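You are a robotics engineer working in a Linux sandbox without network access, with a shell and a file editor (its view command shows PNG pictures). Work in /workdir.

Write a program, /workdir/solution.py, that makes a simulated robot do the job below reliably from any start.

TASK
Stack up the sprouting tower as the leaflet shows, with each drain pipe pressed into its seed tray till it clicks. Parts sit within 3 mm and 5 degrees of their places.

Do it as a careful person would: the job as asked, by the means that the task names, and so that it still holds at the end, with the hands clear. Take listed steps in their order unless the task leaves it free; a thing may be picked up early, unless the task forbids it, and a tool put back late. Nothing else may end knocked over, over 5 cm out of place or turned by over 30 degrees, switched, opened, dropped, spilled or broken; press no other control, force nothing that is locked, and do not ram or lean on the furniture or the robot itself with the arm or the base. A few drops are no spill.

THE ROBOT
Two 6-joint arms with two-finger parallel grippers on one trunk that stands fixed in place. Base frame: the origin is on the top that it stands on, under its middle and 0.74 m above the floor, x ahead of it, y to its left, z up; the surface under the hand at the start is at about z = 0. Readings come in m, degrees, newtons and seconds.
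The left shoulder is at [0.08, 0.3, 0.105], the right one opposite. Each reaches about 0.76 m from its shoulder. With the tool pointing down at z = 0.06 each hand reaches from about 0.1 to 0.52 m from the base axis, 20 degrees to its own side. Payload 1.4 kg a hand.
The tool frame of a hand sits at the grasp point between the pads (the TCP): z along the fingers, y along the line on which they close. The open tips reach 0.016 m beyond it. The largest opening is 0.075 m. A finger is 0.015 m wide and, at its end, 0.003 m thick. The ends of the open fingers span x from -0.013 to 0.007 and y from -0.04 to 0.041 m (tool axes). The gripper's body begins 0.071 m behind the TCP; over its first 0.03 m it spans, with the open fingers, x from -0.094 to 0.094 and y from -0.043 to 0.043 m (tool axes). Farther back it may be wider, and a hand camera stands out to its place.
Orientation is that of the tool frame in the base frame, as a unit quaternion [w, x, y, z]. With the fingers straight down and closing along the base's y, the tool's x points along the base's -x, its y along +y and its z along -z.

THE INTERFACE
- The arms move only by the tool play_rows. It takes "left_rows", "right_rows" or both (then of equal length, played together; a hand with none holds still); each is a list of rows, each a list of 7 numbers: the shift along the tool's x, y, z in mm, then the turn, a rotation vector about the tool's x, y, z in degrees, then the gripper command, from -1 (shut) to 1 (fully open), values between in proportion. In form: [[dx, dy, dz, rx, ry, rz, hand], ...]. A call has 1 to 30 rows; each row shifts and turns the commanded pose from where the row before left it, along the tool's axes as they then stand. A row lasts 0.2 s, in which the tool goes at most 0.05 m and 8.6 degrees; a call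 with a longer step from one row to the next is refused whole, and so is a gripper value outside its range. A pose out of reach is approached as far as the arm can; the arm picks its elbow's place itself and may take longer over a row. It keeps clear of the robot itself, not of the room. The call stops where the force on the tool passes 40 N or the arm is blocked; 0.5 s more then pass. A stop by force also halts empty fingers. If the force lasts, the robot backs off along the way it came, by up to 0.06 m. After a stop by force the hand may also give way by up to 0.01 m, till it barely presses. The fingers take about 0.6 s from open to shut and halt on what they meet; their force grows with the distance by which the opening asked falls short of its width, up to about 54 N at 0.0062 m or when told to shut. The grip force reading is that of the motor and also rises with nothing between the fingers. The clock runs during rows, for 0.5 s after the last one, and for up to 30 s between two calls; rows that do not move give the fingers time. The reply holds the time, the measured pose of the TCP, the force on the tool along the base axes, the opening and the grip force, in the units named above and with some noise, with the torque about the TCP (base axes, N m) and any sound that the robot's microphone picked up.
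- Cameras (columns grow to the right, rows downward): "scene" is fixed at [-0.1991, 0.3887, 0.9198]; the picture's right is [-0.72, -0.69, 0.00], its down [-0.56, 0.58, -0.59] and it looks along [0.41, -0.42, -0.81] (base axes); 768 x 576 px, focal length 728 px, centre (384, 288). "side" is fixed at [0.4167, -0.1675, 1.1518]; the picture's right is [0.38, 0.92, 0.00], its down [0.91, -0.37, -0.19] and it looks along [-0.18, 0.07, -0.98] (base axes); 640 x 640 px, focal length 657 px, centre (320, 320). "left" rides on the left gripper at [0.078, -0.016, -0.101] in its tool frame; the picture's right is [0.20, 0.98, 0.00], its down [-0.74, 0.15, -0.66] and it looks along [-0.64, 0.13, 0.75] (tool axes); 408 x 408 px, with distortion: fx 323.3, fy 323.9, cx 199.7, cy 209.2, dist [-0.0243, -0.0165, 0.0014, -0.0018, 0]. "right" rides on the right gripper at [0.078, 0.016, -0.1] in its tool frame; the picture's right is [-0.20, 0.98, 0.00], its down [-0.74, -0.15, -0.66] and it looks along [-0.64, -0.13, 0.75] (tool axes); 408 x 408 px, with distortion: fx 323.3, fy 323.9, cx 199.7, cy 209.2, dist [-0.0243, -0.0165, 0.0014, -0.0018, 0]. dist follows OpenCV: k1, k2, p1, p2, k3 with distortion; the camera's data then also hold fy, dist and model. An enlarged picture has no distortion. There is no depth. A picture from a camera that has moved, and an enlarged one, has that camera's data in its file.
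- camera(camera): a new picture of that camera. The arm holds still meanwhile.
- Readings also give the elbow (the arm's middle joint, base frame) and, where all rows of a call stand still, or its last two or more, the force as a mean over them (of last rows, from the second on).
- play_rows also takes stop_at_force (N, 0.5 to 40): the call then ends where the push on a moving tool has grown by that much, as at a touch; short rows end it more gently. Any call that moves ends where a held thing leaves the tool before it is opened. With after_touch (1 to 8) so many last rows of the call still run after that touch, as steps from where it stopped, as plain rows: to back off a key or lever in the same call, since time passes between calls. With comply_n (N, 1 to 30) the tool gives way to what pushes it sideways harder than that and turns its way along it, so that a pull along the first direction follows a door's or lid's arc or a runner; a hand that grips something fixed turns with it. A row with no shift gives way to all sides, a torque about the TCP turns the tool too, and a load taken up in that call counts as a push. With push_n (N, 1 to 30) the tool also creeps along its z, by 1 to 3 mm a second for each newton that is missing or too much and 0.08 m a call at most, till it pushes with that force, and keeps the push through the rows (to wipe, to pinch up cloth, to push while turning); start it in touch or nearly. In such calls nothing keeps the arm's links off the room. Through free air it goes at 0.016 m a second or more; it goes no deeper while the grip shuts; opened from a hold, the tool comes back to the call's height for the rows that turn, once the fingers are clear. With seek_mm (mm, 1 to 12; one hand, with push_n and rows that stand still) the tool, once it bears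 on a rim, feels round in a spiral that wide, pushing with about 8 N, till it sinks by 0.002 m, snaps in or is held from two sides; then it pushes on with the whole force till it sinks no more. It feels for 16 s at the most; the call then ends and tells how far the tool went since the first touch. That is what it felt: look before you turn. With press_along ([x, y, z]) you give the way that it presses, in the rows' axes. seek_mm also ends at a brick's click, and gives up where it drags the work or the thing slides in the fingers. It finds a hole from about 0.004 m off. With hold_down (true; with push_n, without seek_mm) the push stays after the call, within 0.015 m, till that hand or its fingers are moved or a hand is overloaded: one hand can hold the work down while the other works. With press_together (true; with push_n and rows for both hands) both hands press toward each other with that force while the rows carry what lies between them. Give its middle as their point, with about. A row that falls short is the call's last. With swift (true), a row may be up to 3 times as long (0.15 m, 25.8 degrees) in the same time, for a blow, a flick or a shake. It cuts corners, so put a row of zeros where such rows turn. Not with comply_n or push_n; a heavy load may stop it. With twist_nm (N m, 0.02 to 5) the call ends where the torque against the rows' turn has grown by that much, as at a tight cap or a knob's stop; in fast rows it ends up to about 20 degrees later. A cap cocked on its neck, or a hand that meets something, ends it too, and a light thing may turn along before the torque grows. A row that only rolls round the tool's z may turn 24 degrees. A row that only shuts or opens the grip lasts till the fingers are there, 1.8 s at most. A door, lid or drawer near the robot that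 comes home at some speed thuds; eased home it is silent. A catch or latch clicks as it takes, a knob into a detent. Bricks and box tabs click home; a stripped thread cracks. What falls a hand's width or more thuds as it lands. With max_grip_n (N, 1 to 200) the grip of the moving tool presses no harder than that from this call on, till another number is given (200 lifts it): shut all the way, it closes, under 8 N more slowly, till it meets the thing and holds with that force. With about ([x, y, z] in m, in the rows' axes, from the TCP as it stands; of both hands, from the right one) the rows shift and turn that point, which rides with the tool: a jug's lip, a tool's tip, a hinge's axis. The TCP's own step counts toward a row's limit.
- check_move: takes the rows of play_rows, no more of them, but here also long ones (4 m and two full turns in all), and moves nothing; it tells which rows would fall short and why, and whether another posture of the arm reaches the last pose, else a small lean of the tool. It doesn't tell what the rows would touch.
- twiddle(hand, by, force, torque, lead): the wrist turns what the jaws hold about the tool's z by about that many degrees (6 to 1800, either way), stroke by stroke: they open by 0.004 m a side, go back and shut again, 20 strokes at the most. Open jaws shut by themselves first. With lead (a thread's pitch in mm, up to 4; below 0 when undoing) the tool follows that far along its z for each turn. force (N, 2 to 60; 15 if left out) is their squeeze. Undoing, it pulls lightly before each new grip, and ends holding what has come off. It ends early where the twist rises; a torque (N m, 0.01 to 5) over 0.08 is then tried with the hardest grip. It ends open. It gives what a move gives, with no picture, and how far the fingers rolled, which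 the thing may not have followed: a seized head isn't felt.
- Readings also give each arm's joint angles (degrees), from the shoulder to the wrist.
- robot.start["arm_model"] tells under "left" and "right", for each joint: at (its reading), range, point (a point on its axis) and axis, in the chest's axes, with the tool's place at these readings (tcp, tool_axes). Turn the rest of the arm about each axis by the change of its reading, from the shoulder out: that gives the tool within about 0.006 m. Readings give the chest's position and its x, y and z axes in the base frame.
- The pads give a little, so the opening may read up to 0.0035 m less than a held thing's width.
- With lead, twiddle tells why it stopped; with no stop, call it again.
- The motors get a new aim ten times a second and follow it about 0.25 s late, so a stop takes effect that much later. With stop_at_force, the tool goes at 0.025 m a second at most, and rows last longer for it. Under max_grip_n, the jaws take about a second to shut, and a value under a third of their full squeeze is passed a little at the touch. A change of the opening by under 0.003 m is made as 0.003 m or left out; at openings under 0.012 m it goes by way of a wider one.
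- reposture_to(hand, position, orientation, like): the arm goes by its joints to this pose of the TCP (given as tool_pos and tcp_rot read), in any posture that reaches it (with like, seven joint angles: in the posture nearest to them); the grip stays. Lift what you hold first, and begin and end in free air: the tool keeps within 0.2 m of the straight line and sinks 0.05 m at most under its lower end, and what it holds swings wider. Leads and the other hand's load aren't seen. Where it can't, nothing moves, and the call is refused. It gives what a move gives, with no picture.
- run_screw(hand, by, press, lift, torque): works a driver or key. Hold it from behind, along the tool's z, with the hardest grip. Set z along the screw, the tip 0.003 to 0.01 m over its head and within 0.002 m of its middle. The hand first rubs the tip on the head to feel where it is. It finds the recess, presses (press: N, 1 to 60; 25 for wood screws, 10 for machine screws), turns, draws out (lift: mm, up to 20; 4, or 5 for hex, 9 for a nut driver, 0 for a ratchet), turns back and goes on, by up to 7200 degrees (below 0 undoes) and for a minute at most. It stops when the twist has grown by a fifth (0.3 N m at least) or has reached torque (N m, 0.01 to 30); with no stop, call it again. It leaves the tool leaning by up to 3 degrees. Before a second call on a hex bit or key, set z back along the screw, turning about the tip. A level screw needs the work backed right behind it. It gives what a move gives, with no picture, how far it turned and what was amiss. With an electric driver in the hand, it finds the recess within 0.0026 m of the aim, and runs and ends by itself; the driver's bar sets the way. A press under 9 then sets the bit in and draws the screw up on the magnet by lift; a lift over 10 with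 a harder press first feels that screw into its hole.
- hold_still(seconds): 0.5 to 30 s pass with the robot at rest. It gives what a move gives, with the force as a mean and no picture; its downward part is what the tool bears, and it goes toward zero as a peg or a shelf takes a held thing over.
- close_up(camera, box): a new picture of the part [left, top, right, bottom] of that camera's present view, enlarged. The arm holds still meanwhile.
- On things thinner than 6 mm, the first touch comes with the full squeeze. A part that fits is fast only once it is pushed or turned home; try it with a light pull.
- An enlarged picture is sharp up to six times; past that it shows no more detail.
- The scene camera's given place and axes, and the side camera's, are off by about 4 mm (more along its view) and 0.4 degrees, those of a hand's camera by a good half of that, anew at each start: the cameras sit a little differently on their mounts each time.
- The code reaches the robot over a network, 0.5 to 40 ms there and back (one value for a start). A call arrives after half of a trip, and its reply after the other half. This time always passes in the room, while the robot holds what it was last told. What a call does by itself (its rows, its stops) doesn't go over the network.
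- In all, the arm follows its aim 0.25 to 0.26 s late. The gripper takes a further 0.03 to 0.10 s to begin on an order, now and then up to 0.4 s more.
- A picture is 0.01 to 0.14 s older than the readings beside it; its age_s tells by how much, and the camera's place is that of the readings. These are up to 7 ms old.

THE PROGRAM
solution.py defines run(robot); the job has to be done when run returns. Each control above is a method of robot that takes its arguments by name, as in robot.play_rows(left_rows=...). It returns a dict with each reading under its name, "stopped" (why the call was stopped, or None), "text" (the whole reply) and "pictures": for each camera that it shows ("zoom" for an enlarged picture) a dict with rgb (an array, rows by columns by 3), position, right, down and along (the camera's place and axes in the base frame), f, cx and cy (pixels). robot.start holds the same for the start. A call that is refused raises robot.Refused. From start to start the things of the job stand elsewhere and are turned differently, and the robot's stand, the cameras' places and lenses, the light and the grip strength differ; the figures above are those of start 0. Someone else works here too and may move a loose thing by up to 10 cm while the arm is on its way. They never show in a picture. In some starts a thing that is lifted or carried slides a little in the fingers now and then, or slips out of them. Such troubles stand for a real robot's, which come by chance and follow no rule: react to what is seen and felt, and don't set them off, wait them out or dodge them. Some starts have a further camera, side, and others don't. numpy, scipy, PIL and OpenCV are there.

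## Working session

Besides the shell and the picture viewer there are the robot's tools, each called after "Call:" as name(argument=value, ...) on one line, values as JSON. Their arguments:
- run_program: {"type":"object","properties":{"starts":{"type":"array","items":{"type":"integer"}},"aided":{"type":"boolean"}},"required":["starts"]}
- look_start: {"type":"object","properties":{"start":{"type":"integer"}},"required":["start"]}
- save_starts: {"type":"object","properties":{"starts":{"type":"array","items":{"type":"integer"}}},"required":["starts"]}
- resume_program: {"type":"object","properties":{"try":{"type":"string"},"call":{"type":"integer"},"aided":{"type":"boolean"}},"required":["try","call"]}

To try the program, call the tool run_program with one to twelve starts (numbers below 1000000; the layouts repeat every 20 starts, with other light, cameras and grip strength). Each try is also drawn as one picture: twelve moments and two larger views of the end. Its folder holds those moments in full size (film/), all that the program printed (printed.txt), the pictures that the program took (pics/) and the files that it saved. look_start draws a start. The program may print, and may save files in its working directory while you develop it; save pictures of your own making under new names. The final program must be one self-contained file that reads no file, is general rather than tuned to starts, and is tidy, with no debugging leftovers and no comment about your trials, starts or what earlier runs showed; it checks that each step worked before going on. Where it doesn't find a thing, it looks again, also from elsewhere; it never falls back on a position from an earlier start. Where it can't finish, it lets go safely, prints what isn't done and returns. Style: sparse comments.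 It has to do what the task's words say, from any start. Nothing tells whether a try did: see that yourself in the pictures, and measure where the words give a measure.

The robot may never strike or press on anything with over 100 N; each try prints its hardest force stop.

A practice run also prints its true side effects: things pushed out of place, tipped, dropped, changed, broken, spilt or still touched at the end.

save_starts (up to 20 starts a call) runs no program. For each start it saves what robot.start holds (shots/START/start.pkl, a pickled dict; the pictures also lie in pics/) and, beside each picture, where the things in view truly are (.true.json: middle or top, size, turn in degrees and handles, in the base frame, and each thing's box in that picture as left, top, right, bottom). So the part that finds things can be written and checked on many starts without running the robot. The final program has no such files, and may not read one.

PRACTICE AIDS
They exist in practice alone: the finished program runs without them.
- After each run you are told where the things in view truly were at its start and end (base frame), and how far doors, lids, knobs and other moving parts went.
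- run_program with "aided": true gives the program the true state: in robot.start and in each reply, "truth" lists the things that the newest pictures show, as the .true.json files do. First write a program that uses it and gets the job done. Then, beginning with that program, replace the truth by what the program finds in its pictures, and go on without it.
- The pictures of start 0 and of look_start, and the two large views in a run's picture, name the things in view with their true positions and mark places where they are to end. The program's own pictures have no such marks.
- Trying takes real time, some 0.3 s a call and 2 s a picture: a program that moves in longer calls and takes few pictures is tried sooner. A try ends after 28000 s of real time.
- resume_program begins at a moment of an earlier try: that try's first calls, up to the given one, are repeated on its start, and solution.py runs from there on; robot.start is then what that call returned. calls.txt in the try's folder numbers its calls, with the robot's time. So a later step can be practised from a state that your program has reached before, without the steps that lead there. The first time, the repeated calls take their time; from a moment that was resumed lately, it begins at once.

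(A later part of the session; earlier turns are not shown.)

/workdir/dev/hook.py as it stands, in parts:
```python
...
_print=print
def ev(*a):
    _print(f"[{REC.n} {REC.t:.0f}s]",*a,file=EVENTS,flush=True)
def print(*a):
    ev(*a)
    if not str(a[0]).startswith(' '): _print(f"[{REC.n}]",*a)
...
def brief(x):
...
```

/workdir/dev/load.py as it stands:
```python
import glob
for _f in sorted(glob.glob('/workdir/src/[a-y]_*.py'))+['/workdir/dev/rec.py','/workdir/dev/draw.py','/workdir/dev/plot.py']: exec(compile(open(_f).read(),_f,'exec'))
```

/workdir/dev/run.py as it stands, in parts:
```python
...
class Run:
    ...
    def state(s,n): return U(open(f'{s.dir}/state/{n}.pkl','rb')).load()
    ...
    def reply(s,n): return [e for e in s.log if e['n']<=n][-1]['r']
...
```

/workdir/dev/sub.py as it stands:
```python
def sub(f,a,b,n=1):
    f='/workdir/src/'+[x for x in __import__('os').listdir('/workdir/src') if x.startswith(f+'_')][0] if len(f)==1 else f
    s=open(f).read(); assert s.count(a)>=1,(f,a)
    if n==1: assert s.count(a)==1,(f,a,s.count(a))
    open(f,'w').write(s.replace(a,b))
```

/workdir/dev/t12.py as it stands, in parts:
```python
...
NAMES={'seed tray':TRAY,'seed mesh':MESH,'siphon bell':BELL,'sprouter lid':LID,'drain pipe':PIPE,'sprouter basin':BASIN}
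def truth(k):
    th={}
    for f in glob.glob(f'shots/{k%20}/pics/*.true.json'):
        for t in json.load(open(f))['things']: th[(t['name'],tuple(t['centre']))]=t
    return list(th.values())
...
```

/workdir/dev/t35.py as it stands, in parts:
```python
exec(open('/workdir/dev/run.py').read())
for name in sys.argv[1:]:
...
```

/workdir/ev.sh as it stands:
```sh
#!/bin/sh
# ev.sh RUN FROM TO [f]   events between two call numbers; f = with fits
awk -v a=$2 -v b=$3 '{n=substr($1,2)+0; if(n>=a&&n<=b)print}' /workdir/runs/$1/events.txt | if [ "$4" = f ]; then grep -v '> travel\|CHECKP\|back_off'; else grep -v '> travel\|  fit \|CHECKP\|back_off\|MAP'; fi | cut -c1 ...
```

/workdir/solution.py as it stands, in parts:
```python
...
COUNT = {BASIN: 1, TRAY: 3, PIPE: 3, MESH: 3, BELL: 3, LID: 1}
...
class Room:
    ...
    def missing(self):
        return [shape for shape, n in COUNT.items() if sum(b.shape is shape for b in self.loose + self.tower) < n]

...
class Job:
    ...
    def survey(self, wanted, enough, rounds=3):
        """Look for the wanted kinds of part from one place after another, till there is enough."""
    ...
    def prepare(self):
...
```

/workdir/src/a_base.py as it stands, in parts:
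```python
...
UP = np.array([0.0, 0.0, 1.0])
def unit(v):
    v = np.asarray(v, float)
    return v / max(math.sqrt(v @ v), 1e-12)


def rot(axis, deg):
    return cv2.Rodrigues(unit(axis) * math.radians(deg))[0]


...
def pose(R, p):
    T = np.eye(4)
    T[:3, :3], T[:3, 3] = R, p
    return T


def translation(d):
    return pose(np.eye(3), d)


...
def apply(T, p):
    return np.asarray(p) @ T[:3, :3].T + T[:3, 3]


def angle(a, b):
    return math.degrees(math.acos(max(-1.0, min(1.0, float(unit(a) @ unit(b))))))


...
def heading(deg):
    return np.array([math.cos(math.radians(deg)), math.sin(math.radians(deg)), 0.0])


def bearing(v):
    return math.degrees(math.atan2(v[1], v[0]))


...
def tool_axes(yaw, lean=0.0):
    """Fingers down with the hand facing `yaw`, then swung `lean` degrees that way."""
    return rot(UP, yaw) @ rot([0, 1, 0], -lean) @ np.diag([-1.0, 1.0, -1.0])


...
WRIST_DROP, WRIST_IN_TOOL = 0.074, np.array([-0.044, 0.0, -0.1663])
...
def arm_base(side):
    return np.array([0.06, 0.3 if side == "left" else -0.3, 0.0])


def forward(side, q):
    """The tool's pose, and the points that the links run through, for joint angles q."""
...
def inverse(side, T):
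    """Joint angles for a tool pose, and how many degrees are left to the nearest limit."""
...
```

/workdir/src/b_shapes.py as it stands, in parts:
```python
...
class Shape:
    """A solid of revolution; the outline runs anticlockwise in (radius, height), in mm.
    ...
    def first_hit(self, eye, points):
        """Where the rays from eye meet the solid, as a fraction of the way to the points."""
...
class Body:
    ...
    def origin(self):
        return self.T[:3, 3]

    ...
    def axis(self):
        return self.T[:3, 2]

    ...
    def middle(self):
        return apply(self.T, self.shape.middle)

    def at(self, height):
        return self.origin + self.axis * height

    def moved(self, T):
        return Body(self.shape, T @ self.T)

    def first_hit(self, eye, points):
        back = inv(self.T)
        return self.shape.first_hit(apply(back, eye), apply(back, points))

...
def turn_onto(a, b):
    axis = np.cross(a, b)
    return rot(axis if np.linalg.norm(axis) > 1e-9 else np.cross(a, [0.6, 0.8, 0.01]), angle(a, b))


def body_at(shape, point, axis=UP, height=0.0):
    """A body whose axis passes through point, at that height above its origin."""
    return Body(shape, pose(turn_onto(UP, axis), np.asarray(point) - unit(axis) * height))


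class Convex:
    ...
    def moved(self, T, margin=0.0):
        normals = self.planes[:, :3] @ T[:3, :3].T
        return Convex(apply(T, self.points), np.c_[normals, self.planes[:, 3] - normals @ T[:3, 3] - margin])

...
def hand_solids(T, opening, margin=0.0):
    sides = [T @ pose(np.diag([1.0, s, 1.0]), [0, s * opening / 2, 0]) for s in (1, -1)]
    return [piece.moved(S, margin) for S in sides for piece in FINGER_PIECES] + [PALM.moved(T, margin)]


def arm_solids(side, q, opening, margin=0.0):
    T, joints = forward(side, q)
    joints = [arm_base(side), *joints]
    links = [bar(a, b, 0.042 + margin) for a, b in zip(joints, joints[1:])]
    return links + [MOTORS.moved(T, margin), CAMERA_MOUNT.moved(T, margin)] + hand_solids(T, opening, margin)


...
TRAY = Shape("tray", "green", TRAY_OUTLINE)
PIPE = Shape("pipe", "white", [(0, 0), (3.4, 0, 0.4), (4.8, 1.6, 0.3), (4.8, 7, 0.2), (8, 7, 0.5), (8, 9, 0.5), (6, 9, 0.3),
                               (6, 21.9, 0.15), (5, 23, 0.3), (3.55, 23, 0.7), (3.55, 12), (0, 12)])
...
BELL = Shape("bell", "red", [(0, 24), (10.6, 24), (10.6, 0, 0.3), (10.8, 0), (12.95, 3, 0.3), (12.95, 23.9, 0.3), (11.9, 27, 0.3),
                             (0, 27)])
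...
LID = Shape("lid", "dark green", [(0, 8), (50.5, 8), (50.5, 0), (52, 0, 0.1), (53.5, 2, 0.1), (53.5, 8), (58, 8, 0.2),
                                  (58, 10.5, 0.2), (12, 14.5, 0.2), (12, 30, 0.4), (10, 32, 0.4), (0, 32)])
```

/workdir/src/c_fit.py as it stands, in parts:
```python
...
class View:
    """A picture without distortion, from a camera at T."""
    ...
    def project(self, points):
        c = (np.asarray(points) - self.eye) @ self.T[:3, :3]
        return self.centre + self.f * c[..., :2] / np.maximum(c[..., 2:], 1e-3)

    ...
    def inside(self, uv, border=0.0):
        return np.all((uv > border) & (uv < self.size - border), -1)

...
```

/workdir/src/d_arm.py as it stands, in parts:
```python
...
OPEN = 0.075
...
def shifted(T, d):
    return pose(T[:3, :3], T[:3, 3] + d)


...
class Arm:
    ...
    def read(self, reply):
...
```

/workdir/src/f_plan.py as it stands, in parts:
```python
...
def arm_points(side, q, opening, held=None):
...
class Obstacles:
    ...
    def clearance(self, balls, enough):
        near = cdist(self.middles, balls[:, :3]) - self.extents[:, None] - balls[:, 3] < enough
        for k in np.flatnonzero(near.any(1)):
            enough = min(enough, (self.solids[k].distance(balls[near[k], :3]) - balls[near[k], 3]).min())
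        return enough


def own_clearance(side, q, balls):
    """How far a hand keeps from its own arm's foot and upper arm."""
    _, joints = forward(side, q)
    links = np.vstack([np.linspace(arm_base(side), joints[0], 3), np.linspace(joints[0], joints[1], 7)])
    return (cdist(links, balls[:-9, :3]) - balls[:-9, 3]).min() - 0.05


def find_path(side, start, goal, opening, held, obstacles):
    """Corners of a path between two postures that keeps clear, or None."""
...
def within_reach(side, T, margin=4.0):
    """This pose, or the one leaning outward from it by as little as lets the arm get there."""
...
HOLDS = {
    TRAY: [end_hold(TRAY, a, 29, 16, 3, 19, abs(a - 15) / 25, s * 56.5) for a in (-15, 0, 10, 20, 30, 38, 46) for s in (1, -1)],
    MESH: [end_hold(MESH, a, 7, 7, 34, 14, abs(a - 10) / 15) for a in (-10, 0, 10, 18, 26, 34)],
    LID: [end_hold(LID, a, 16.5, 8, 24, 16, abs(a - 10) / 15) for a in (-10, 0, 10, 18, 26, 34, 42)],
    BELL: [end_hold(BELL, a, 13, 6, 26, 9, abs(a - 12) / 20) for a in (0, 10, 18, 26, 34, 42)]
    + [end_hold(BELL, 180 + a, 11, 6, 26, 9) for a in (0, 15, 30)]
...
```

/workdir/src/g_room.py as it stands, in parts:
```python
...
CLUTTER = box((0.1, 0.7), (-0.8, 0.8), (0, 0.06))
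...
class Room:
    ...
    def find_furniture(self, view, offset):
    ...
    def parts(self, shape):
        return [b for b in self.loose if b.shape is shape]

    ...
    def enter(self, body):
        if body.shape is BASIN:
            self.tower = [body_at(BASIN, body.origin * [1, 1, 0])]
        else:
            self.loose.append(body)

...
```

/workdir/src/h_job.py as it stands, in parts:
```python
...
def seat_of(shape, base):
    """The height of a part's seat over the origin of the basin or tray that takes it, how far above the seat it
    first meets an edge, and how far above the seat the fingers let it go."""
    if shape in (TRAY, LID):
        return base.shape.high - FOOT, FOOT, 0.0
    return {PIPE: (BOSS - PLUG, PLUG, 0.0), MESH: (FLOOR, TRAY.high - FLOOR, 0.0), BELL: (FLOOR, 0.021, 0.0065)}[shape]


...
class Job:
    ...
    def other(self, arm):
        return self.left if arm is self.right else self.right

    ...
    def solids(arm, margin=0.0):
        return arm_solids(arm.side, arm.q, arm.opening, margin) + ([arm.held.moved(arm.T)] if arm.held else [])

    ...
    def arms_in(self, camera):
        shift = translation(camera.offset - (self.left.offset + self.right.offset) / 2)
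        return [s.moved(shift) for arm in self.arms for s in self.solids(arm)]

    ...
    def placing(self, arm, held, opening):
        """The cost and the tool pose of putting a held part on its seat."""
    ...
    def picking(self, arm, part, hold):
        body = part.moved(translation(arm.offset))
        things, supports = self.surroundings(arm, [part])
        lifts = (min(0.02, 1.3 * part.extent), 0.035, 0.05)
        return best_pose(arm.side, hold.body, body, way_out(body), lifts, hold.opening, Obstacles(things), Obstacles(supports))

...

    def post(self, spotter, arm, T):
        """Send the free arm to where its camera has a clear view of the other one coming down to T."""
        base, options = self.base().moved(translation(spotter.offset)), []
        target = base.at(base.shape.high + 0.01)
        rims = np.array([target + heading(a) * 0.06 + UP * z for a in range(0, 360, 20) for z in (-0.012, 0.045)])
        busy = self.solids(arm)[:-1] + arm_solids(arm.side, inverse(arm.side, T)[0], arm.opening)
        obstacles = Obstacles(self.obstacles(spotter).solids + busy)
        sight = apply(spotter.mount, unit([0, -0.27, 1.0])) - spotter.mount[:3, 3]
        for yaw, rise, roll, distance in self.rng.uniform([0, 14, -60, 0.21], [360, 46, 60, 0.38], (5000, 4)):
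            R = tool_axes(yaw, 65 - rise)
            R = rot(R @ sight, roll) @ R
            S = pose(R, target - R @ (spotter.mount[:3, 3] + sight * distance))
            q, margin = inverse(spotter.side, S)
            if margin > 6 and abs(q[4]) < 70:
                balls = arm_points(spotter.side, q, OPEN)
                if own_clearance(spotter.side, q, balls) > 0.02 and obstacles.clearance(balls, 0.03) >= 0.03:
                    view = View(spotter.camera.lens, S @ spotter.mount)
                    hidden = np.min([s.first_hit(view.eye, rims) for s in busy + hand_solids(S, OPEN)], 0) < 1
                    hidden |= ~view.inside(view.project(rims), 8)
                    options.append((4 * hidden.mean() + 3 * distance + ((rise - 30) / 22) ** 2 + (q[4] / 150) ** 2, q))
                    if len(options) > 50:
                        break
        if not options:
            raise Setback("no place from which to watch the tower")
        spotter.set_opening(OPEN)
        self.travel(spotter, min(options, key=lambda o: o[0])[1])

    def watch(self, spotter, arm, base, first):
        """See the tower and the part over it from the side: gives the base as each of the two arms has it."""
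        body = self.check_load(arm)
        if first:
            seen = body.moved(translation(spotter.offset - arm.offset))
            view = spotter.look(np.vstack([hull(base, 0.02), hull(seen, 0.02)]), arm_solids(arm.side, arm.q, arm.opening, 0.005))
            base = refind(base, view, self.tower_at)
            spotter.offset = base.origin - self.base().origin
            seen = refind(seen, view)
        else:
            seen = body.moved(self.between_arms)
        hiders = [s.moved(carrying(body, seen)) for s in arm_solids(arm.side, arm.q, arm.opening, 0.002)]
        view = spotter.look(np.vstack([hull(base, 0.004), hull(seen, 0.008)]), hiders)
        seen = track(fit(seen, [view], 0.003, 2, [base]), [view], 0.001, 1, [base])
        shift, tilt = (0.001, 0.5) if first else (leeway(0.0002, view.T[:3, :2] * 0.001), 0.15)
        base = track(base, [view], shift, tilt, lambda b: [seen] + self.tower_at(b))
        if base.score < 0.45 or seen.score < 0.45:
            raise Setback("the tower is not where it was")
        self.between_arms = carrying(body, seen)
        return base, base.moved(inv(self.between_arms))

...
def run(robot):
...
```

```bash
cd /workdir && cat > /tmp/e.py <<'EOF'
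import sys; sys.path.insert(0,'/workdir/dev')
from sub import sub
sub('b','''BELL = Shape("bell", "red", [(0, 24), (10.6, 24), (10.6, 0, 0.3), (10.8, 0), (12.95, 3, 0.3), (12.95, 23.9, 0.3), (11.9, 27, 0.3),
                             (0, 27)])''','''BELL = Shape("bell", "red", [(0, 0), (0, 24), (10.6, 24), (10.6, 3, 0.3), (12.95, 3, 0.3), (12.95, 23.9, 0.3), (11.9, 27, 0.3),
                             (0, 27)])''')
sub('b',"for r, z in self.a if r > 0])","for r, z in self.a])")
EOF
python3 /tmp/e.py; ./ev.sh 011_start21 60 76
cat > dev/t36.py <<'EOF'
exec(open('/workdir/dev/run.py').read())
R=Run('011_start21');job=R.state(63)
arm,spotter=job.left,job.right
for a in job.arms: a.read(R.reply(64))
self=job;T=job.placing(arm,arm.held,arm.hold.opening)[1]
print(job.base().origin,arm.q,spotter.q)
base=self.base().moved(translation(spotter.offset))
target = base.at(base.shape.high + 0.01)
busy = self.solids(arm)[:-1] + arm_solids(arm.side, inverse(arm.side, T)[0], arm.opening)
obstacles = Obstacles(self.obstacles(spotter).solids + busy)
sight = apply(spotter.mount, unit([0, -0.27, 1.0])) - spotter.mount[:3, 3]
cnt={}
import time;t=time.time()
for yaw, rise, roll, distance in self.rng.uniform([0, 14, -100, 0.19], [360, 55, 100, 0.42], (20000, 4)):
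    Rm = tool_axes(yaw, 65 - rise)
    Rm = rot(Rm @ sight, roll) @ Rm
    S = pose(Rm, target - Rm @ (spotter.mount[:3, 3] + sight * distance))
    q, margin = inverse(spotter.side, S)
    why='reach'
    if margin > 4 and abs(q[4]) < 80:
        balls = arm_points(spotter.side, q, OPEN)
        why='own' if own_clearance(spotter.side, q, balls) < 0.02 else 'ok'
        if why=='ok':
            for i,s in enumerate(obstacles.solids):
                if Obstacles([s]).clearance(balls,0.03)<0.03: why='busy' if s in busy else 'clutter' if s is CLUTTER else f'thing{i}';break
        if why=='ok' and cnt.get('ok',0)<40: print(round(yaw),round(rise),round(roll),round(distance,2),np.round(q),round(margin))
    cnt[why]=cnt.get(why,0)+1
print(cnt,time.time()-t)
EOF
python3 dev/t36.py
```

```text
[63 73s] > place left
[64 76s] > post right left
[64 76s] no place from which to watch the tower; trying again
[64 76s] > survey (basin) <function Job.add.<l
[66 76s] > place left
[67 79s] > post right left
[67 79s] no place from which to watch the tower; trying again
[67 79s] > survey (basin) <function Job.add.<l
[69 79s] > place left
[70 82s] > post right left
[76 92s]    look 9.9 50.3 3.5
[ 0.293 -0.125  0.   ] [-68.4  34.8  57.2  68.8  -5.  -10.7] [-70.2 -18.2 103.8  73.3  -0.3  -0.2]
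77 19 -17 0.3 [-23. -30. 129.  81.  46. 112.] 6
70 37 -42 0.36 [  6. -51. 117.  84.  17.  94.] 4
69 30 -28 0.34 [ -8. -48. 122.  83.  30.  93.] 5
62 34 -32 0.36 [ 17. -54. 118.  83.  11.  66.] 5
63 32 -30 0.35 [  8. -54. 121.  82.  18.  73.] 6
{'reach': 17383, 'thing26': 791, 'thing27': 603, 'own': 584, 'thing0': 9, 'thing28': 340, 'thing30': 26, 'thing1': 39, 'thing19': 109, 'thing25': 42, 'thing33': 10, 'thing31': 11, 'thing32': 15, 'thing38': 6, 'thing37': 7, 'thing24': 7, 'thing10': 9, 'ok': 5, 'thing39': 3, 'thing36': 1} 2.07277774810791
```

```bash
cd /workdir && cat dev/t12.py | head -40; cat > /tmp/e.py <<'EOF'
import sys,re; sys.path.insert(0,'/workdir/dev')
from sub import sub
s=open('/workdir/src/h_job.py').read()
a=s.index('    def post(self');b=s.index('    def watch(self')
new='''    def posts(self, spotter, busy):
        """Postures, the best first, from which the free arm's camera has a clear view of the top of the tower."""
        base, options = self.base().moved(translation(spotter.offset)), []
        target = base.at(base.shape.high + 0.01)
        rims = np.array([target + heading(a) * 0.06 + UP * z for a in range(0, 360, 20) for z in (-0.012, 0.045)])
        obstacles = Obstacles(self.obstacles(spotter).solids + busy)
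        for azimuth, radius, rise, roll in self.rng.uniform([-140, 0.1, 10, -90], [140, 0.7, 50, 90], (9000, 4)):
            hand = arm_base(spotter.side) + heading(azimuth) * radius ** 2
            away = hand[:2] - target[:2]
            distance = np.linalg.norm(away) / math.cos(math.radians(rise)) - 0.02
            if not 0.19 < distance < 0.4:
                continue
            R = tool_axes(bearing(-away), 65 - rise)
            sight = apply(spotter.mount, unit([0, self.rng.uniform(-0.33, -0.1), 1.0])) - spotter.mount[:3, 3]
            R = rot(R @ sight, roll) @ R
            S = pose(R, target - R @ (spotter.mount[:3, 3] + sight * distance))
            q, margin = inverse(spotter.side, S)
            if margin > 4 and abs(q[4]) < 75:
                balls = arm_points(spotter.side, q, OPEN)
                room = min(own_clearance(spotter.side, q, balls) + 0.01, obstacles.clearance(balls, 0.04))
                if room > 0.024:
                    view = View(spotter.camera.lens, S @ spotter.mount)
                    hidden = np.min([s.first_hit(view.eye, rims) for s in busy + hand_solids(S, OPEN)], 0) < 1
                    hidden |= ~view.inside(view.project(rims), 8)
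                    options.append((4 * hidden.mean() + 3 * distance + ((rise - 30) / 22) ** 2 + (q[4] / 150) ** 2 - 20 * room, q))
                    if len(options) > 50:
                        break
        return [q for _, q in sorted(options, key=lambda o: o[0])]

'''
open('/workdir/src/h_job.py','w').write(s[:a]+new+s[b:])
EOF
python3 /tmp/e.py
```

```text
exec(open('dev/load.py').read())
import json,glob,sys
NAMES={'seed tray':TRAY,'seed mesh':MESH,'siphon bell':BELL,'sprouter lid':LID,'drain pipe':PIPE,'sprouter basin':BASIN}
def truth(k):
    th={}
    for f in glob.glob(f'shots/{k%20}/pics/*.true.json'):
        for t in json.load(open(f))['things']: th[(t['name'],tuple(t['centre']))]=t
    return list(th.values())
if __name__=='__main__':
  ims=[]
  for k in S7:
    L=[e for e in logof(f'007_start{k}') if e['call']=='close_up' and e['tag'][0] in ('scene','side')]
    hid=arm_solids('left',L[0]['tag'][1],0.075,0.008)+arm_solids('right',L[0]['tag'][2],0.075,0.008)
    V=[View(e['r']['pictures']['zoom'],camera_pose(e['r']['pictures']['zoom']),hid) for e in L]
    for v in (V[0],V[-1]):
        t=time.time();free=open_mask(v,hid)
        T,q=find_plate(v,LEAFLET_FACE,'white',free,np.array([0.35,-0.35]),np.array([0.65,0.1]))
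        B,qb=find_plate(v,BOARD_FACE,'dark',free,np.array([0.2,-0.08]),np.array([0.48,0.28]))
        C,qc=find_plate(v,BOARD_FACE,'dark',free,np.array([0.2,-0.56]),np.array([0.48,-0.2]))
        print(k,*[f'{X[:2,3]} {bearing(X[:3,0]):.0f} q{qq:.2f} |' for X,qq in ((T,q),(B,qb),(C,qc))],[(t['centre'][:2],t['yaw']) for t in truth(k) if 'board' in t['name']],round(time.time()-t,1))
```

```bash
cd /workdir && grep -l "\['tilt'\]" dev/*.py; grep -h "\['tilt'\]" dev/*.py | cut -c1-260 | head; python3 - <<'EOF'
__name__='x'
exec(open('dev/t12.py').read())
for k in range(20):
    T=truth(k)
    print(k,[(t['centre'][:2],t['yaw'],t['tilt']) if t['tilt']>60 else (t['centre'],t['tilt']) for t in T if t['name']=='drain pipe'],sum(t['name'] in NAMES for t in T))
EOF
./ev.sh 011_start27 500 520 f | grep MAP | cut -c1-400; grep MAP runs/011_start27/events.txt | head -2 | cut -c1-900;  grep MAP runs/011_start23/events.txt | head -2 | cut -c1-900; grep MAP runs/011_start21/events.txt | head -2 | cut -c1-900
```

```text
dev/t13.py
                print(k,t['name'][-5:],t['tilt'],'d%.0f'%(1e3*np.linalg.norm(t['centre']-p)),np.array([f.score for f in res]).round(2),b.seen,np.round((b.middle-t['centre'])*1e3),round(angle(b.axis,UP)))
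0 [([0.21, 0.029], -40.0, 98), ([0.356, 0.153], -44.0, 98), ([0.306, 0.014], -38.0, 98)] 14
1 [([0.35, 0.031], 156.0, 98), ([0.287, 0.052], 149.0, 98), ([0.32, -0.001, 0.022], 0)] 14
2 [([0.27, 0.137, 0.022], 0), ([0.276, 0.072], 136.0, 98), ([0.256, 0.015], -94.0, 98)] 14
3 [([0.32, 0.087, 0.022], 0), ([0.411, 0.139], 32.0, 98), ([0.355, -0.064], 90.0, 99)] 14
4 [([0.222, 0.051], 151.0, 112), ([0.335, 0.133], 131.0, 98), ([0.32, -0.001, 0.022], 0)] 14
5 [([0.337, 0.08], -34.0, 98), ([0.202, 0.153], -117.0, 98), ([0.348, 0.119], -88.0, 98)] 14
6 [([0.32, 0.087, 0.022], 0), ([0.32, 0.043, 0.022], 0), ([0.351, -0.009], -32.0, 98)] 14
7 [([0.32, 0.087, 0.022], 0), ([0.337, 0.032], -62.0, 98), ([0.32, -0.001, 0.022], 0)] 14
8 [([0.296, -0.032], -172.0, 98), ([0.209, -0.036], -21.0, 98), ([0.338, -0.033], 179.0, 98)] 14
9 [([0.352, 0.11], -111.0, 98), ([0.32, 0.093, 0.022], 0), ([0.32, 0.049, 0.022], 0)] 14
10 [([0.295, 0.058], -121.0, 98), ([0.339, 0.045], -38.0, 98), ([0.219, 0.156], 172.0, 180)] 14
11 [([0.294, 0.059], 129.0, 99), ([0.17, -0.029], 152.0, 98), ([0.288, -0.059], -142.0, 99)] 14
12 [([0.28, 0.058], -139.0, 98), ([0.374, 0.131], -15.0, 98), ([0.293, -0.009, 0.022], 0)] 14
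13 [([0.318, 0.079, 0.022], 0), ([0.354, 0.044], -65.0, 98), ([0.319, -0.009, 0.022], 0)] 14
14 [([0.297, 0.052], -61.0, 98), ([0.208, 0.15, 0.012], 0), ([0.353, 0.054], 13.0, 98)] 14
15 [([0.345, 0.075], -26.0, 98), ([0.448, 0.124], -51.0, 98), ([0.397, 0.157], 74.0, 98)] 14
16 [([0.32, 0.087, 0.022], 0), ([0.32, 0.043, 0.022], 0), ([0.284, 0.035], -127.0, 99)] 14
17 [([0.32, 0.037, 0.022], 0), ([0.323, 0.014], -115.0, 98), ([0.354, -0.062], -85.0, 98)] 14
18 [([0.326, 0.116], -136.0, 99), ([0.32, 0.093, 0.022], 0), ([0.32, 0.049, 0.022], 0)] 14
19 [([0.345, 0.127], 96.0, 98), ([0.357, 0.08], -4.0, 98), ([0.306, -0.013], -147.0, 100)] 14
[501 502s] MAP (lid@[ 0.284 -0.294  0.024]/0,174 mesh@[ 0.434 -0.46   0.017]/0,-79 bell@[0.202 0.071 0.013]/90,172 pipe@[0.34  0.039 0.016]/99,-123) TOWER (basin@[ 0.337 -0.107  0.023]/0,0) 10 offsets
[58 78s] MAP (tray@[0.441 0.05  0.032]/0,150 tray@[0.479 0.23  0.032]/7,45 tray@[0.273 0.192 0.032]/0,123 lid@[ 0.284 -0.294  0.024]/0,174 mesh@[ 0.428 -0.286  0.018]/0,-71 mesh@[ 0.434 -0.46   0.017]/0,-79 mesh@[ 0.244 -0.485  0.017]/0,-91 bell@[0.202 0.071 0.013]/90,172 bell@[0.263 0.05  0.022]/0,143 bell@[0.263 0.094 0.022]/0,161 pipe@[0.34  0.039 0.016]/99,-123 pipe@[0.325 0.093 0.019]/0,-59 pipe@[0.325 0.004 0.019]/1,-58) TOWER (basin@[ 0.337 -0.107  0.023]/0,0) 1 offsets [-0.001 -0.022  0.   ] [-0.006 -0.018  0.   ]
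[99 122s] MAP (tray@[0.479 0.23  0.032]/7,45 tray@[0.273 0.192 0.032]/0,123 lid@[ 0.284 -0.294  0.024]/0,174 mesh@[ 0.428 -0.286  0.018]/0,-71 mesh@[ 0.434 -0.46   0.017]/0,-79 mesh@[ 0.244 -0.485  0.017]/0,-91 bell@[0.202 0.071 0.013]/90,172 bell@[0.263 0.05  0.022]/0,143 bell@[0.263 0.094 0.022]/0,161 pipe@[0.34  0.039 0.016]/99,-123 pipe@[0.325 0.093 0.019]/0,-59 pipe@[0.325 0.004 0.019]/1,-58) TOWER (basin@[ 0.337 -0.107  0.023]/0,0) 2 offsets [-0.003 -0.021  0.021] [ 0.002 -0.006 -0.003]
[40 35s] MAP (lid@[ 0.221 -0.297  0.023]/8,-180 tray@[0.434 0.051 0.032]/0,154 tray@[0.311 0.211 0.032]/0,146 tray@[0.471 0.245 0.032]/7,53 mesh@[ 0.436 -0.296  0.017]/0,-48 mesh@[ 0.454 -0.455  0.017]/0,-54 mesh@[ 0.261 -0.45   0.018]/0,-62 bell@[0.256 0.007 0.022]/1,127 bell@[0.256 0.094 0.021]/0,149 bell@[0.256 0.051 0.022]/1,147 pipe@[0.408 0.147 0.016]/98,94 pipe@[0.319 0.093 0.02 ]/1,-31 pipe@[ 0.353 -0.057  0.008]/99,9) TOWER (basin@[ 0.28  -0.113  0.023]/0,0) 1 offsets [0. 0. 0.] [0. 0. 0.]
[82 92s] MAP (lid@[ 0.221 -0.297  0.023]/8,-180 tray@[0.434 0.051 0.032]/0,154 tray@[0.471 0.245 0.032]/7,53 mesh@[ 0.436 -0.296  0.017]/0,-48 mesh@[ 0.454 -0.455  0.017]/0,-54 mesh@[ 0.261 -0.45   0.018]/0,-62 bell@[0.256 0.007 0.022]/1,127 bell@[0.256 0.094 0.021]/0,149 bell@[0.256 0.051 0.022]/1,147 pipe@[0.408 0.147 0.016]/98,94 pipe@[0.319 0.093 0.02 ]/1,-31 pipe@[ 0.353 -0.057  0.008]/99,9) TOWER (basin@[ 0.28  -0.113  0.023]/0,0) 2 offsets [-0.001  0.001  0.001] [ 0.003 -0.01  -0.002]
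[43 42s] MAP (tray@[0.444 0.042 0.033]/1,156 tray@[0.254 0.209 0.033]/9,151 tray@[0.501 0.254 0.032]/5,57 lid@[ 0.23  -0.295  0.024]/0,154 mesh@[ 0.42  -0.302  0.017]/0,-126 mesh@[ 0.399 -0.456  0.017]/0,-139 mesh@[ 0.232 -0.517  0.016]/8,-93 bell@[ 0.278 -0.009  0.022]/1,135 bell@[0.287 0.089 0.022]/1,160 pipe@[0.356 0.03  0.016]/99,95 pipe@[0.294 0.051 0.015]/99,88 pipe@[ 0.328 -0.003  0.02 ]/0,-110) TOWER (basin@[ 0.293 -0.125  0.023]/0,0) 1 offsets [0. 0. 0.] [0. 0. 0.]
[93 105s] MAP (tray@[0.254 0.209 0.033]/9,151 tray@[0.501 0.254 0.032]/5,57 lid@[ 0.23  -0.295  0.024]/0,154 mesh@[ 0.42  -0.302  0.017]/0,-126 mesh@[ 0.399 -0.456  0.017]/0,-139 mesh@[ 0.232 -0.517  0.016]/8,-93 bell@[ 0.278 -0.009  0.022]/1,135 bell@[0.287 0.089 0.022]/1,160 pipe@[0.356 0.03  0.016]/99,95 pipe@[0.294 0.051 0.015]/99,88 pipe@[ 0.328 -0.003  0.02 ]/0,-110) TOWER (basin@[ 0.293 -0.125  0.023]/0,0) 2 offsets [-0.014  0.008 -0.002] [-0.001 -0.001  0.004]
```

```bash
cd /workdir && cat > /tmp/e.py <<'EOF'
s=open('/workdir/src/h_job.py').read()
a=s.index('        for azimuth, radius, rise, roll in');b=s.index('            q, margin = inverse(spotter.side, S)')
new='''        lens, sight = spotter.mount[:3, 3] - WRIST_IN_TOOL, spotter.mount[:3, :3] @ unit([0, -0.24, 1.0])
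        for azimuth, radius, z, roll in self.rng.uniform([-140, 0.12, 0.08, -80], [140, 0.7, 0.3, 80], (6000, 4)):
            eye = wrist = arm_base(spotter.side) + heading(azimuth) * radius ** 2 + UP * (target[2] + z)
            if not 0.2 < np.linalg.norm(target - wrist) < 0.44:
                continue
            for _ in range(3):
                rise = 90 - angle(eye - target, UP)
                R = rot(target - eye, roll) @ tool_axes(bearing(target - eye), 65 - rise)
                R = turn_onto(R @ sight, target - eye) @ R
                eye = wrist + R @ lens
            S, distance = pose(R, wrist - R @ WRIST_IN_TOOL), np.linalg.norm(target - eye)
'''
s=s[:a]+new+s[b:]
s=s.replace("if margin > 4 and abs(q[4]) < 75:\n                balls = arm_points(spotter","if margin > 4 and abs(q[4]) < 75 and 12 < rise < 52 and distance > 0.19:\n                balls = arm_points(spotter")
open('/workdir/src/h_job.py','w').write(s)
EOF
python3 /tmp/e.py
cat > dev/world.py <<'EOF'
__name__='x'
exec(open('/workdir/dev/t12.py').read())
import pickle,time
class Fake:
    Refused=RuntimeError
    def __init__(s,k): s.start=pickle.load(open(f'/workdir/shots/{k}/start.pkl','rb'))
def world(k,bearings=None):
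    job=Job(Fake(k));room=job.room;T=truth(k)
    for c in job.cameras: room.find_furniture(View(c.lens,c.T,job.arms_in(c)),c.offset)
    for t in T:
        if 'board' in t['name']: room.plates[t['name'][-10:]]=(pose(rot(UP,t['yaw']+90),[*t['centre'][:2],0]),1)
    c=job.cameras[0];room.find_furniture(View(c.lens,c.T,job.arms_in(c)),c.offset)
    rng=np.random.default_rng(k)
    for t in T:
        s=NAMES.get(t['name'])
        if s:
            ax=rot(UP,rng.uniform(0,360))@rot([0,1,0],t['tilt'])@UP
            if not s.small:
                ax=UP
                if t['tilt']>2:
                    B=min([p[0] for n,p in room.plates.items() if 'board' in n],key=lambda B:np.linalg.norm(B[:2,3]-t['centre'][:2]))
                    d=np.array(t['centre'])-B[:3,3];d[2]=0;d=np.where(np.abs(d)>0.09,d,0)
                    if d.any(): ax=rot(np.cross(UP,d),t['tilt'])@UP
            room.enter(body_at(s,t['centre'],ax,s.middle[2]))
    for a in job.arms: a.q=job.rest[a];a.T=forward(a.side,a.q)[0]
    return job
def grow(job,n):
    job.room.tower=job.room.tower[:1]
    for i in range(n): job.room.tower.append(body_at(TRAY,job.base().at(seat_of(TRAY,job.base())[0])))
EOF
cat > dev/t37.py <<'EOF'
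exec(open('/workdir/dev/world.py').read())
for k in range(int(sys.argv[1]),20,2):
    job=world(k);out=[];t=time.time()
    for n,shape in ((0,TRAY),(2,TRAY),(3,LID)):
        grow(job,n)
        for arm in job.arms:
            (c,T),h=min(((job.placing(arm,h.body,h.opening),h) for h in HOLDS[shape][2:8:2]),key=lambda o:o[0][0]+o[1].cost)
            if T is None: out.append(f'{n}{arm.side[0]}:--');continue
            arm.held=h.body;q0=arm.q;arm.q=inverse(arm.side,within_reach(arm.side,shifted(T,UP*0.045)))[0];arm.T=forward(arm.side,arm.q)[0]
            busy=job.solids(arm)[:-1]+arm_solids(arm.side,inverse(arm.side,T)[0],0.003)
            P=job.posts(job.other(arm),busy);sp=job.other(arm)
            ok=next((i for i,q in enumerate(P[:4]) if find_path(sp.side,sp.q,q,OPEN,None,job.obstacles(sp))),None)
            out.append(f'{n}{arm.side[0]}:{len(P)}/{ok}')
            arm.held=None;arm.q=q0;arm.T=forward(arm.side,q0)[0]
    print(k,np.round(job.room.tower[0].origin[:2],2),'leaflet' in job.room.plates,*out,round(time.time()-t))
EOF
python3 dev/t37.py 0 > /tmp/a.txt & python3 dev/t37.py 1 > /tmp/b.txt; wait; cat /tmp/a.txt /tmp/b.txt
```

```text
0 [ 0.26 -0.13] True 0l:0/None 0r:51/0 2l:0/None 2r:51/0 3l:34/0 3r:51/0 5
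2 [ 0.27 -0.06] True 0l:51/0 0r:51/0 2l:50/0 2r:51/0 3l:51/0 3r:51/0 4
4 [ 0.32 -0.13] True 0l:48/0 0r:51/0 2l:-- 2r:51/0 3l:51/0 3r:51/0 3
6 [ 0.3  -0.13] True 0l:13/0 0r:51/0 2l:-- 2r:51/0 3l:51/0 3r:51/0 3
8 [ 0.34 -0.18] True 0l:-- 0r:51/0 2l:-- 2r:51/0 3l:-- 3r:51/0 1
10 [ 0.32 -0.12] True 0l:51/0 0r:51/0 2l:-- 2r:51/0 3l:51/0 3r:51/0 2
12 [ 0.3  -0.14] True 0l:11/0 0r:51/0 2l:-- 2r:51/0 3l:51/0 3r:51/0 3
14 [ 0.37 -0.07] True 0l:51/0 0r:51/0 2l:-- 2r:51/0 3l:51/0 3r:51/0 2
16 [ 0.32 -0.11] True 0l:51/0 0r:51/0 2l:-- 2r:51/0 3l:51/0 3r:51/0 2
18 [ 0.3  -0.07] True 0l:51/0 0r:51/0 2l:51/0 2r:51/0 3l:51/0 3r:51/0 2
1 [ 0.29 -0.12] True 0l:2/None 0r:51/0 2l:-- 2r:51/0 3l:51/0 3r:51/0 6
3 [ 0.28 -0.12] True 0l:4/1 0r:51/0 2l:2/0 2r:51/0 3l:51/0 3r:51/0 6
5 [ 0.36 -0.12] True 0l:51/0 0r:51/0 2l:-- 2r:51/0 3l:51/0 3r:51/0 1
7 [ 0.34 -0.11] True 0l:51/0 0r:51/0 2l:-- 2r:51/0 3l:51/0 3r:51/0 2
9 [ 0.33 -0.06] True 0l:51/0 0r:51/0 2l:51/0 2r:51/0 3l:51/0 3r:51/0 2
11 [ 0.32 -0.17] True 0l:30/0 0r:51/0 2l:-- 2r:51/0 3l:51/0 3r:51/0 2
13 [ 0.35 -0.12] True 0l:51/0 0r:51/0 2l:-- 2r:51/0 3l:51/0 3r:51/0 2
15 [ 0.36 -0.11] True 0l:51/0 0r:51/0 2l:-- 2r:51/0 3l:51/0 3r:51/0 2
17 [ 0.24 -0.17] True 0l:0/None 0r:51/0 2l:-- 2r:51/0 3l:0/None 3r:51/0 3
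19 [ 0.3  -0.13] True 0l:22/0 0r:51/0 2l:-- 2r:51/0 3l:51/0 3r:51/0 2
```

```bash
cd /workdir && cat > dev/t38.py <<'EOF'
exec(open('/workdir/dev/world.py').read())
def feasible(job,part,holds):
    for h in holds:
        for arm in job.arms:
            if job.picking(arm,part,h)[1] is not None: return HOLDS[part.shape].index(h)
for k in range(int(sys.argv[1]),20,2):
    job=world(k);t=time.time()
    job.room.loose=[b for b in job.room.loose if b.shape is not TRAY or b.origin[1]>0.12]
    for part in job.room.parts(PIPE)+job.room.parts(BELL):
        lying=abs(part.axis[2])<0.9
        if part.shape is BELL and not lying: continue
        line_=[]
        for n in (1,3):
            grow(job,n);res=''
            for a in (range(0,360,30) if lying else [0]):
                part.T=body_at(part.shape,part.middle,rot(UP,a)@rot([0,1,0],angle(part.axis,UP))@UP,part.shape.middle[2]).T
                hs=[h for h in HOLDS[part.shape] if (60<angle(h.body.axis,UP)<135)==lying or not lying]
                r=feasible(job,part,hs);res+='.' if r is None else chr(97+r)
            line_.append(res)
        if '.' in ''.join(line_): print(k,part.shape.name,np.round(part.middle,3),round(angle(part.axis,UP)),'tower %.3f'%np.linalg.norm((part.middle-job.base().origin)[:2]),*line_,flush=True)
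EOF
python3 dev/t38.py 0 > /tmp/a.txt & python3 dev/t38.py 1 > /tmp/b.txt; wait; cat /tmp/a.txt /tmp/b.txt
```

```text
2 pipe [0.276 0.072 0.015] 98 tower 0.136 ..ss..p..uu. ..tt..p..u..
2 pipe [0.256 0.015 0.007] 98 tower 0.080 ............ ............
6 pipe [ 0.351 -0.009  0.015] 98 tower 0.131 usssppqppqqp uut.ppqpp.qp
8 pipe [ 0.296 -0.032  0.015] 98 tower 0.157 uppruqp.ppur upps.qp.ppur
8 pipe [ 0.209 -0.036  0.007] 98 tower 0.198 ppp..u..qppp ppp.....qppp
8 pipe [ 0.338 -0.033  0.015] 98 tower 0.148 .p...qpppq.. .p...qpppq..
10 pipe [0.339 0.045 0.015] 98 tower 0.164 u...upppp... u....pppp...
14 pipe [0.297 0.052 0.015] 98 tower 0.143 utp...p..qqu uts...p..quu
14 pipe [0.353 0.054 0.015] 98 tower 0.125 upsssqppprpq uput..ppp..s
18 pipe [0.326 0.116 0.016] 99 tower 0.190 ..tt..q..qr. ..tt..q..qr.
3 pipe [ 0.355 -0.064  0.008] 99 tower 0.091 .u..qpppppp. .....pq.p...
5 pipe [0.337 0.08  0.015] 98 tower 0.202 ....pppp...s ....pppp...s
7 pipe [0.337 0.032 0.015] 98 tower 0.142 ...ssppp...p ...stppp...p
11 pipe [ 0.17  -0.029  0.007] 98 tower 0.204 q........... q...........
11 pipe [ 0.288 -0.059  0.016] 99 tower 0.114 p..sssppp..p p....uppp..p
15 pipe [0.345 0.075 0.015] 98 tower 0.190 u.ppqpppppup u.pqqpppppup
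15 bell [0.212 0.041 0.013] 90 tower 0.214 jjl...jl..jj jjl...jl..jj
15 bell [ 0.214 -0.001  0.013] 90 tower 0.184 jjj.......nj jjj.......nj
17 pipe [0.323 0.014 0.015] 98 tower 0.203 ...q.....q.. ...q.....q..
19 pipe [ 0.306 -0.013  0.015] 100 tower 0.115 usssu..q.... uuut...q....
```

```bash
cd /workdir && cp solution.py dev/solution_011.py && cat src/*.py dev/hook.py > solution.py && cat >> solution.py <<'EOF'
def _run(robot):
    job=_Job(robot); job.prepare(); job.survey(COUNT, lambda: not job.room.missing(), 1)
    ev('MAP',brief(job.room.loose)); _print('missing',[s.name for s in job.room.missing()],list(job.room.plates),[a.blind for a in job.arms])
    for c in job.cameras+[x.camera for x in job.arms]: c.lens['rgb']=np.zeros(c.lens['rgb'].shape[:2]+(0,),np.uint8)
    P(open('state/0.pkl','wb')).dump(job)
EOF
python3 -m py_compile solution.py
```

```text
(no output)
```

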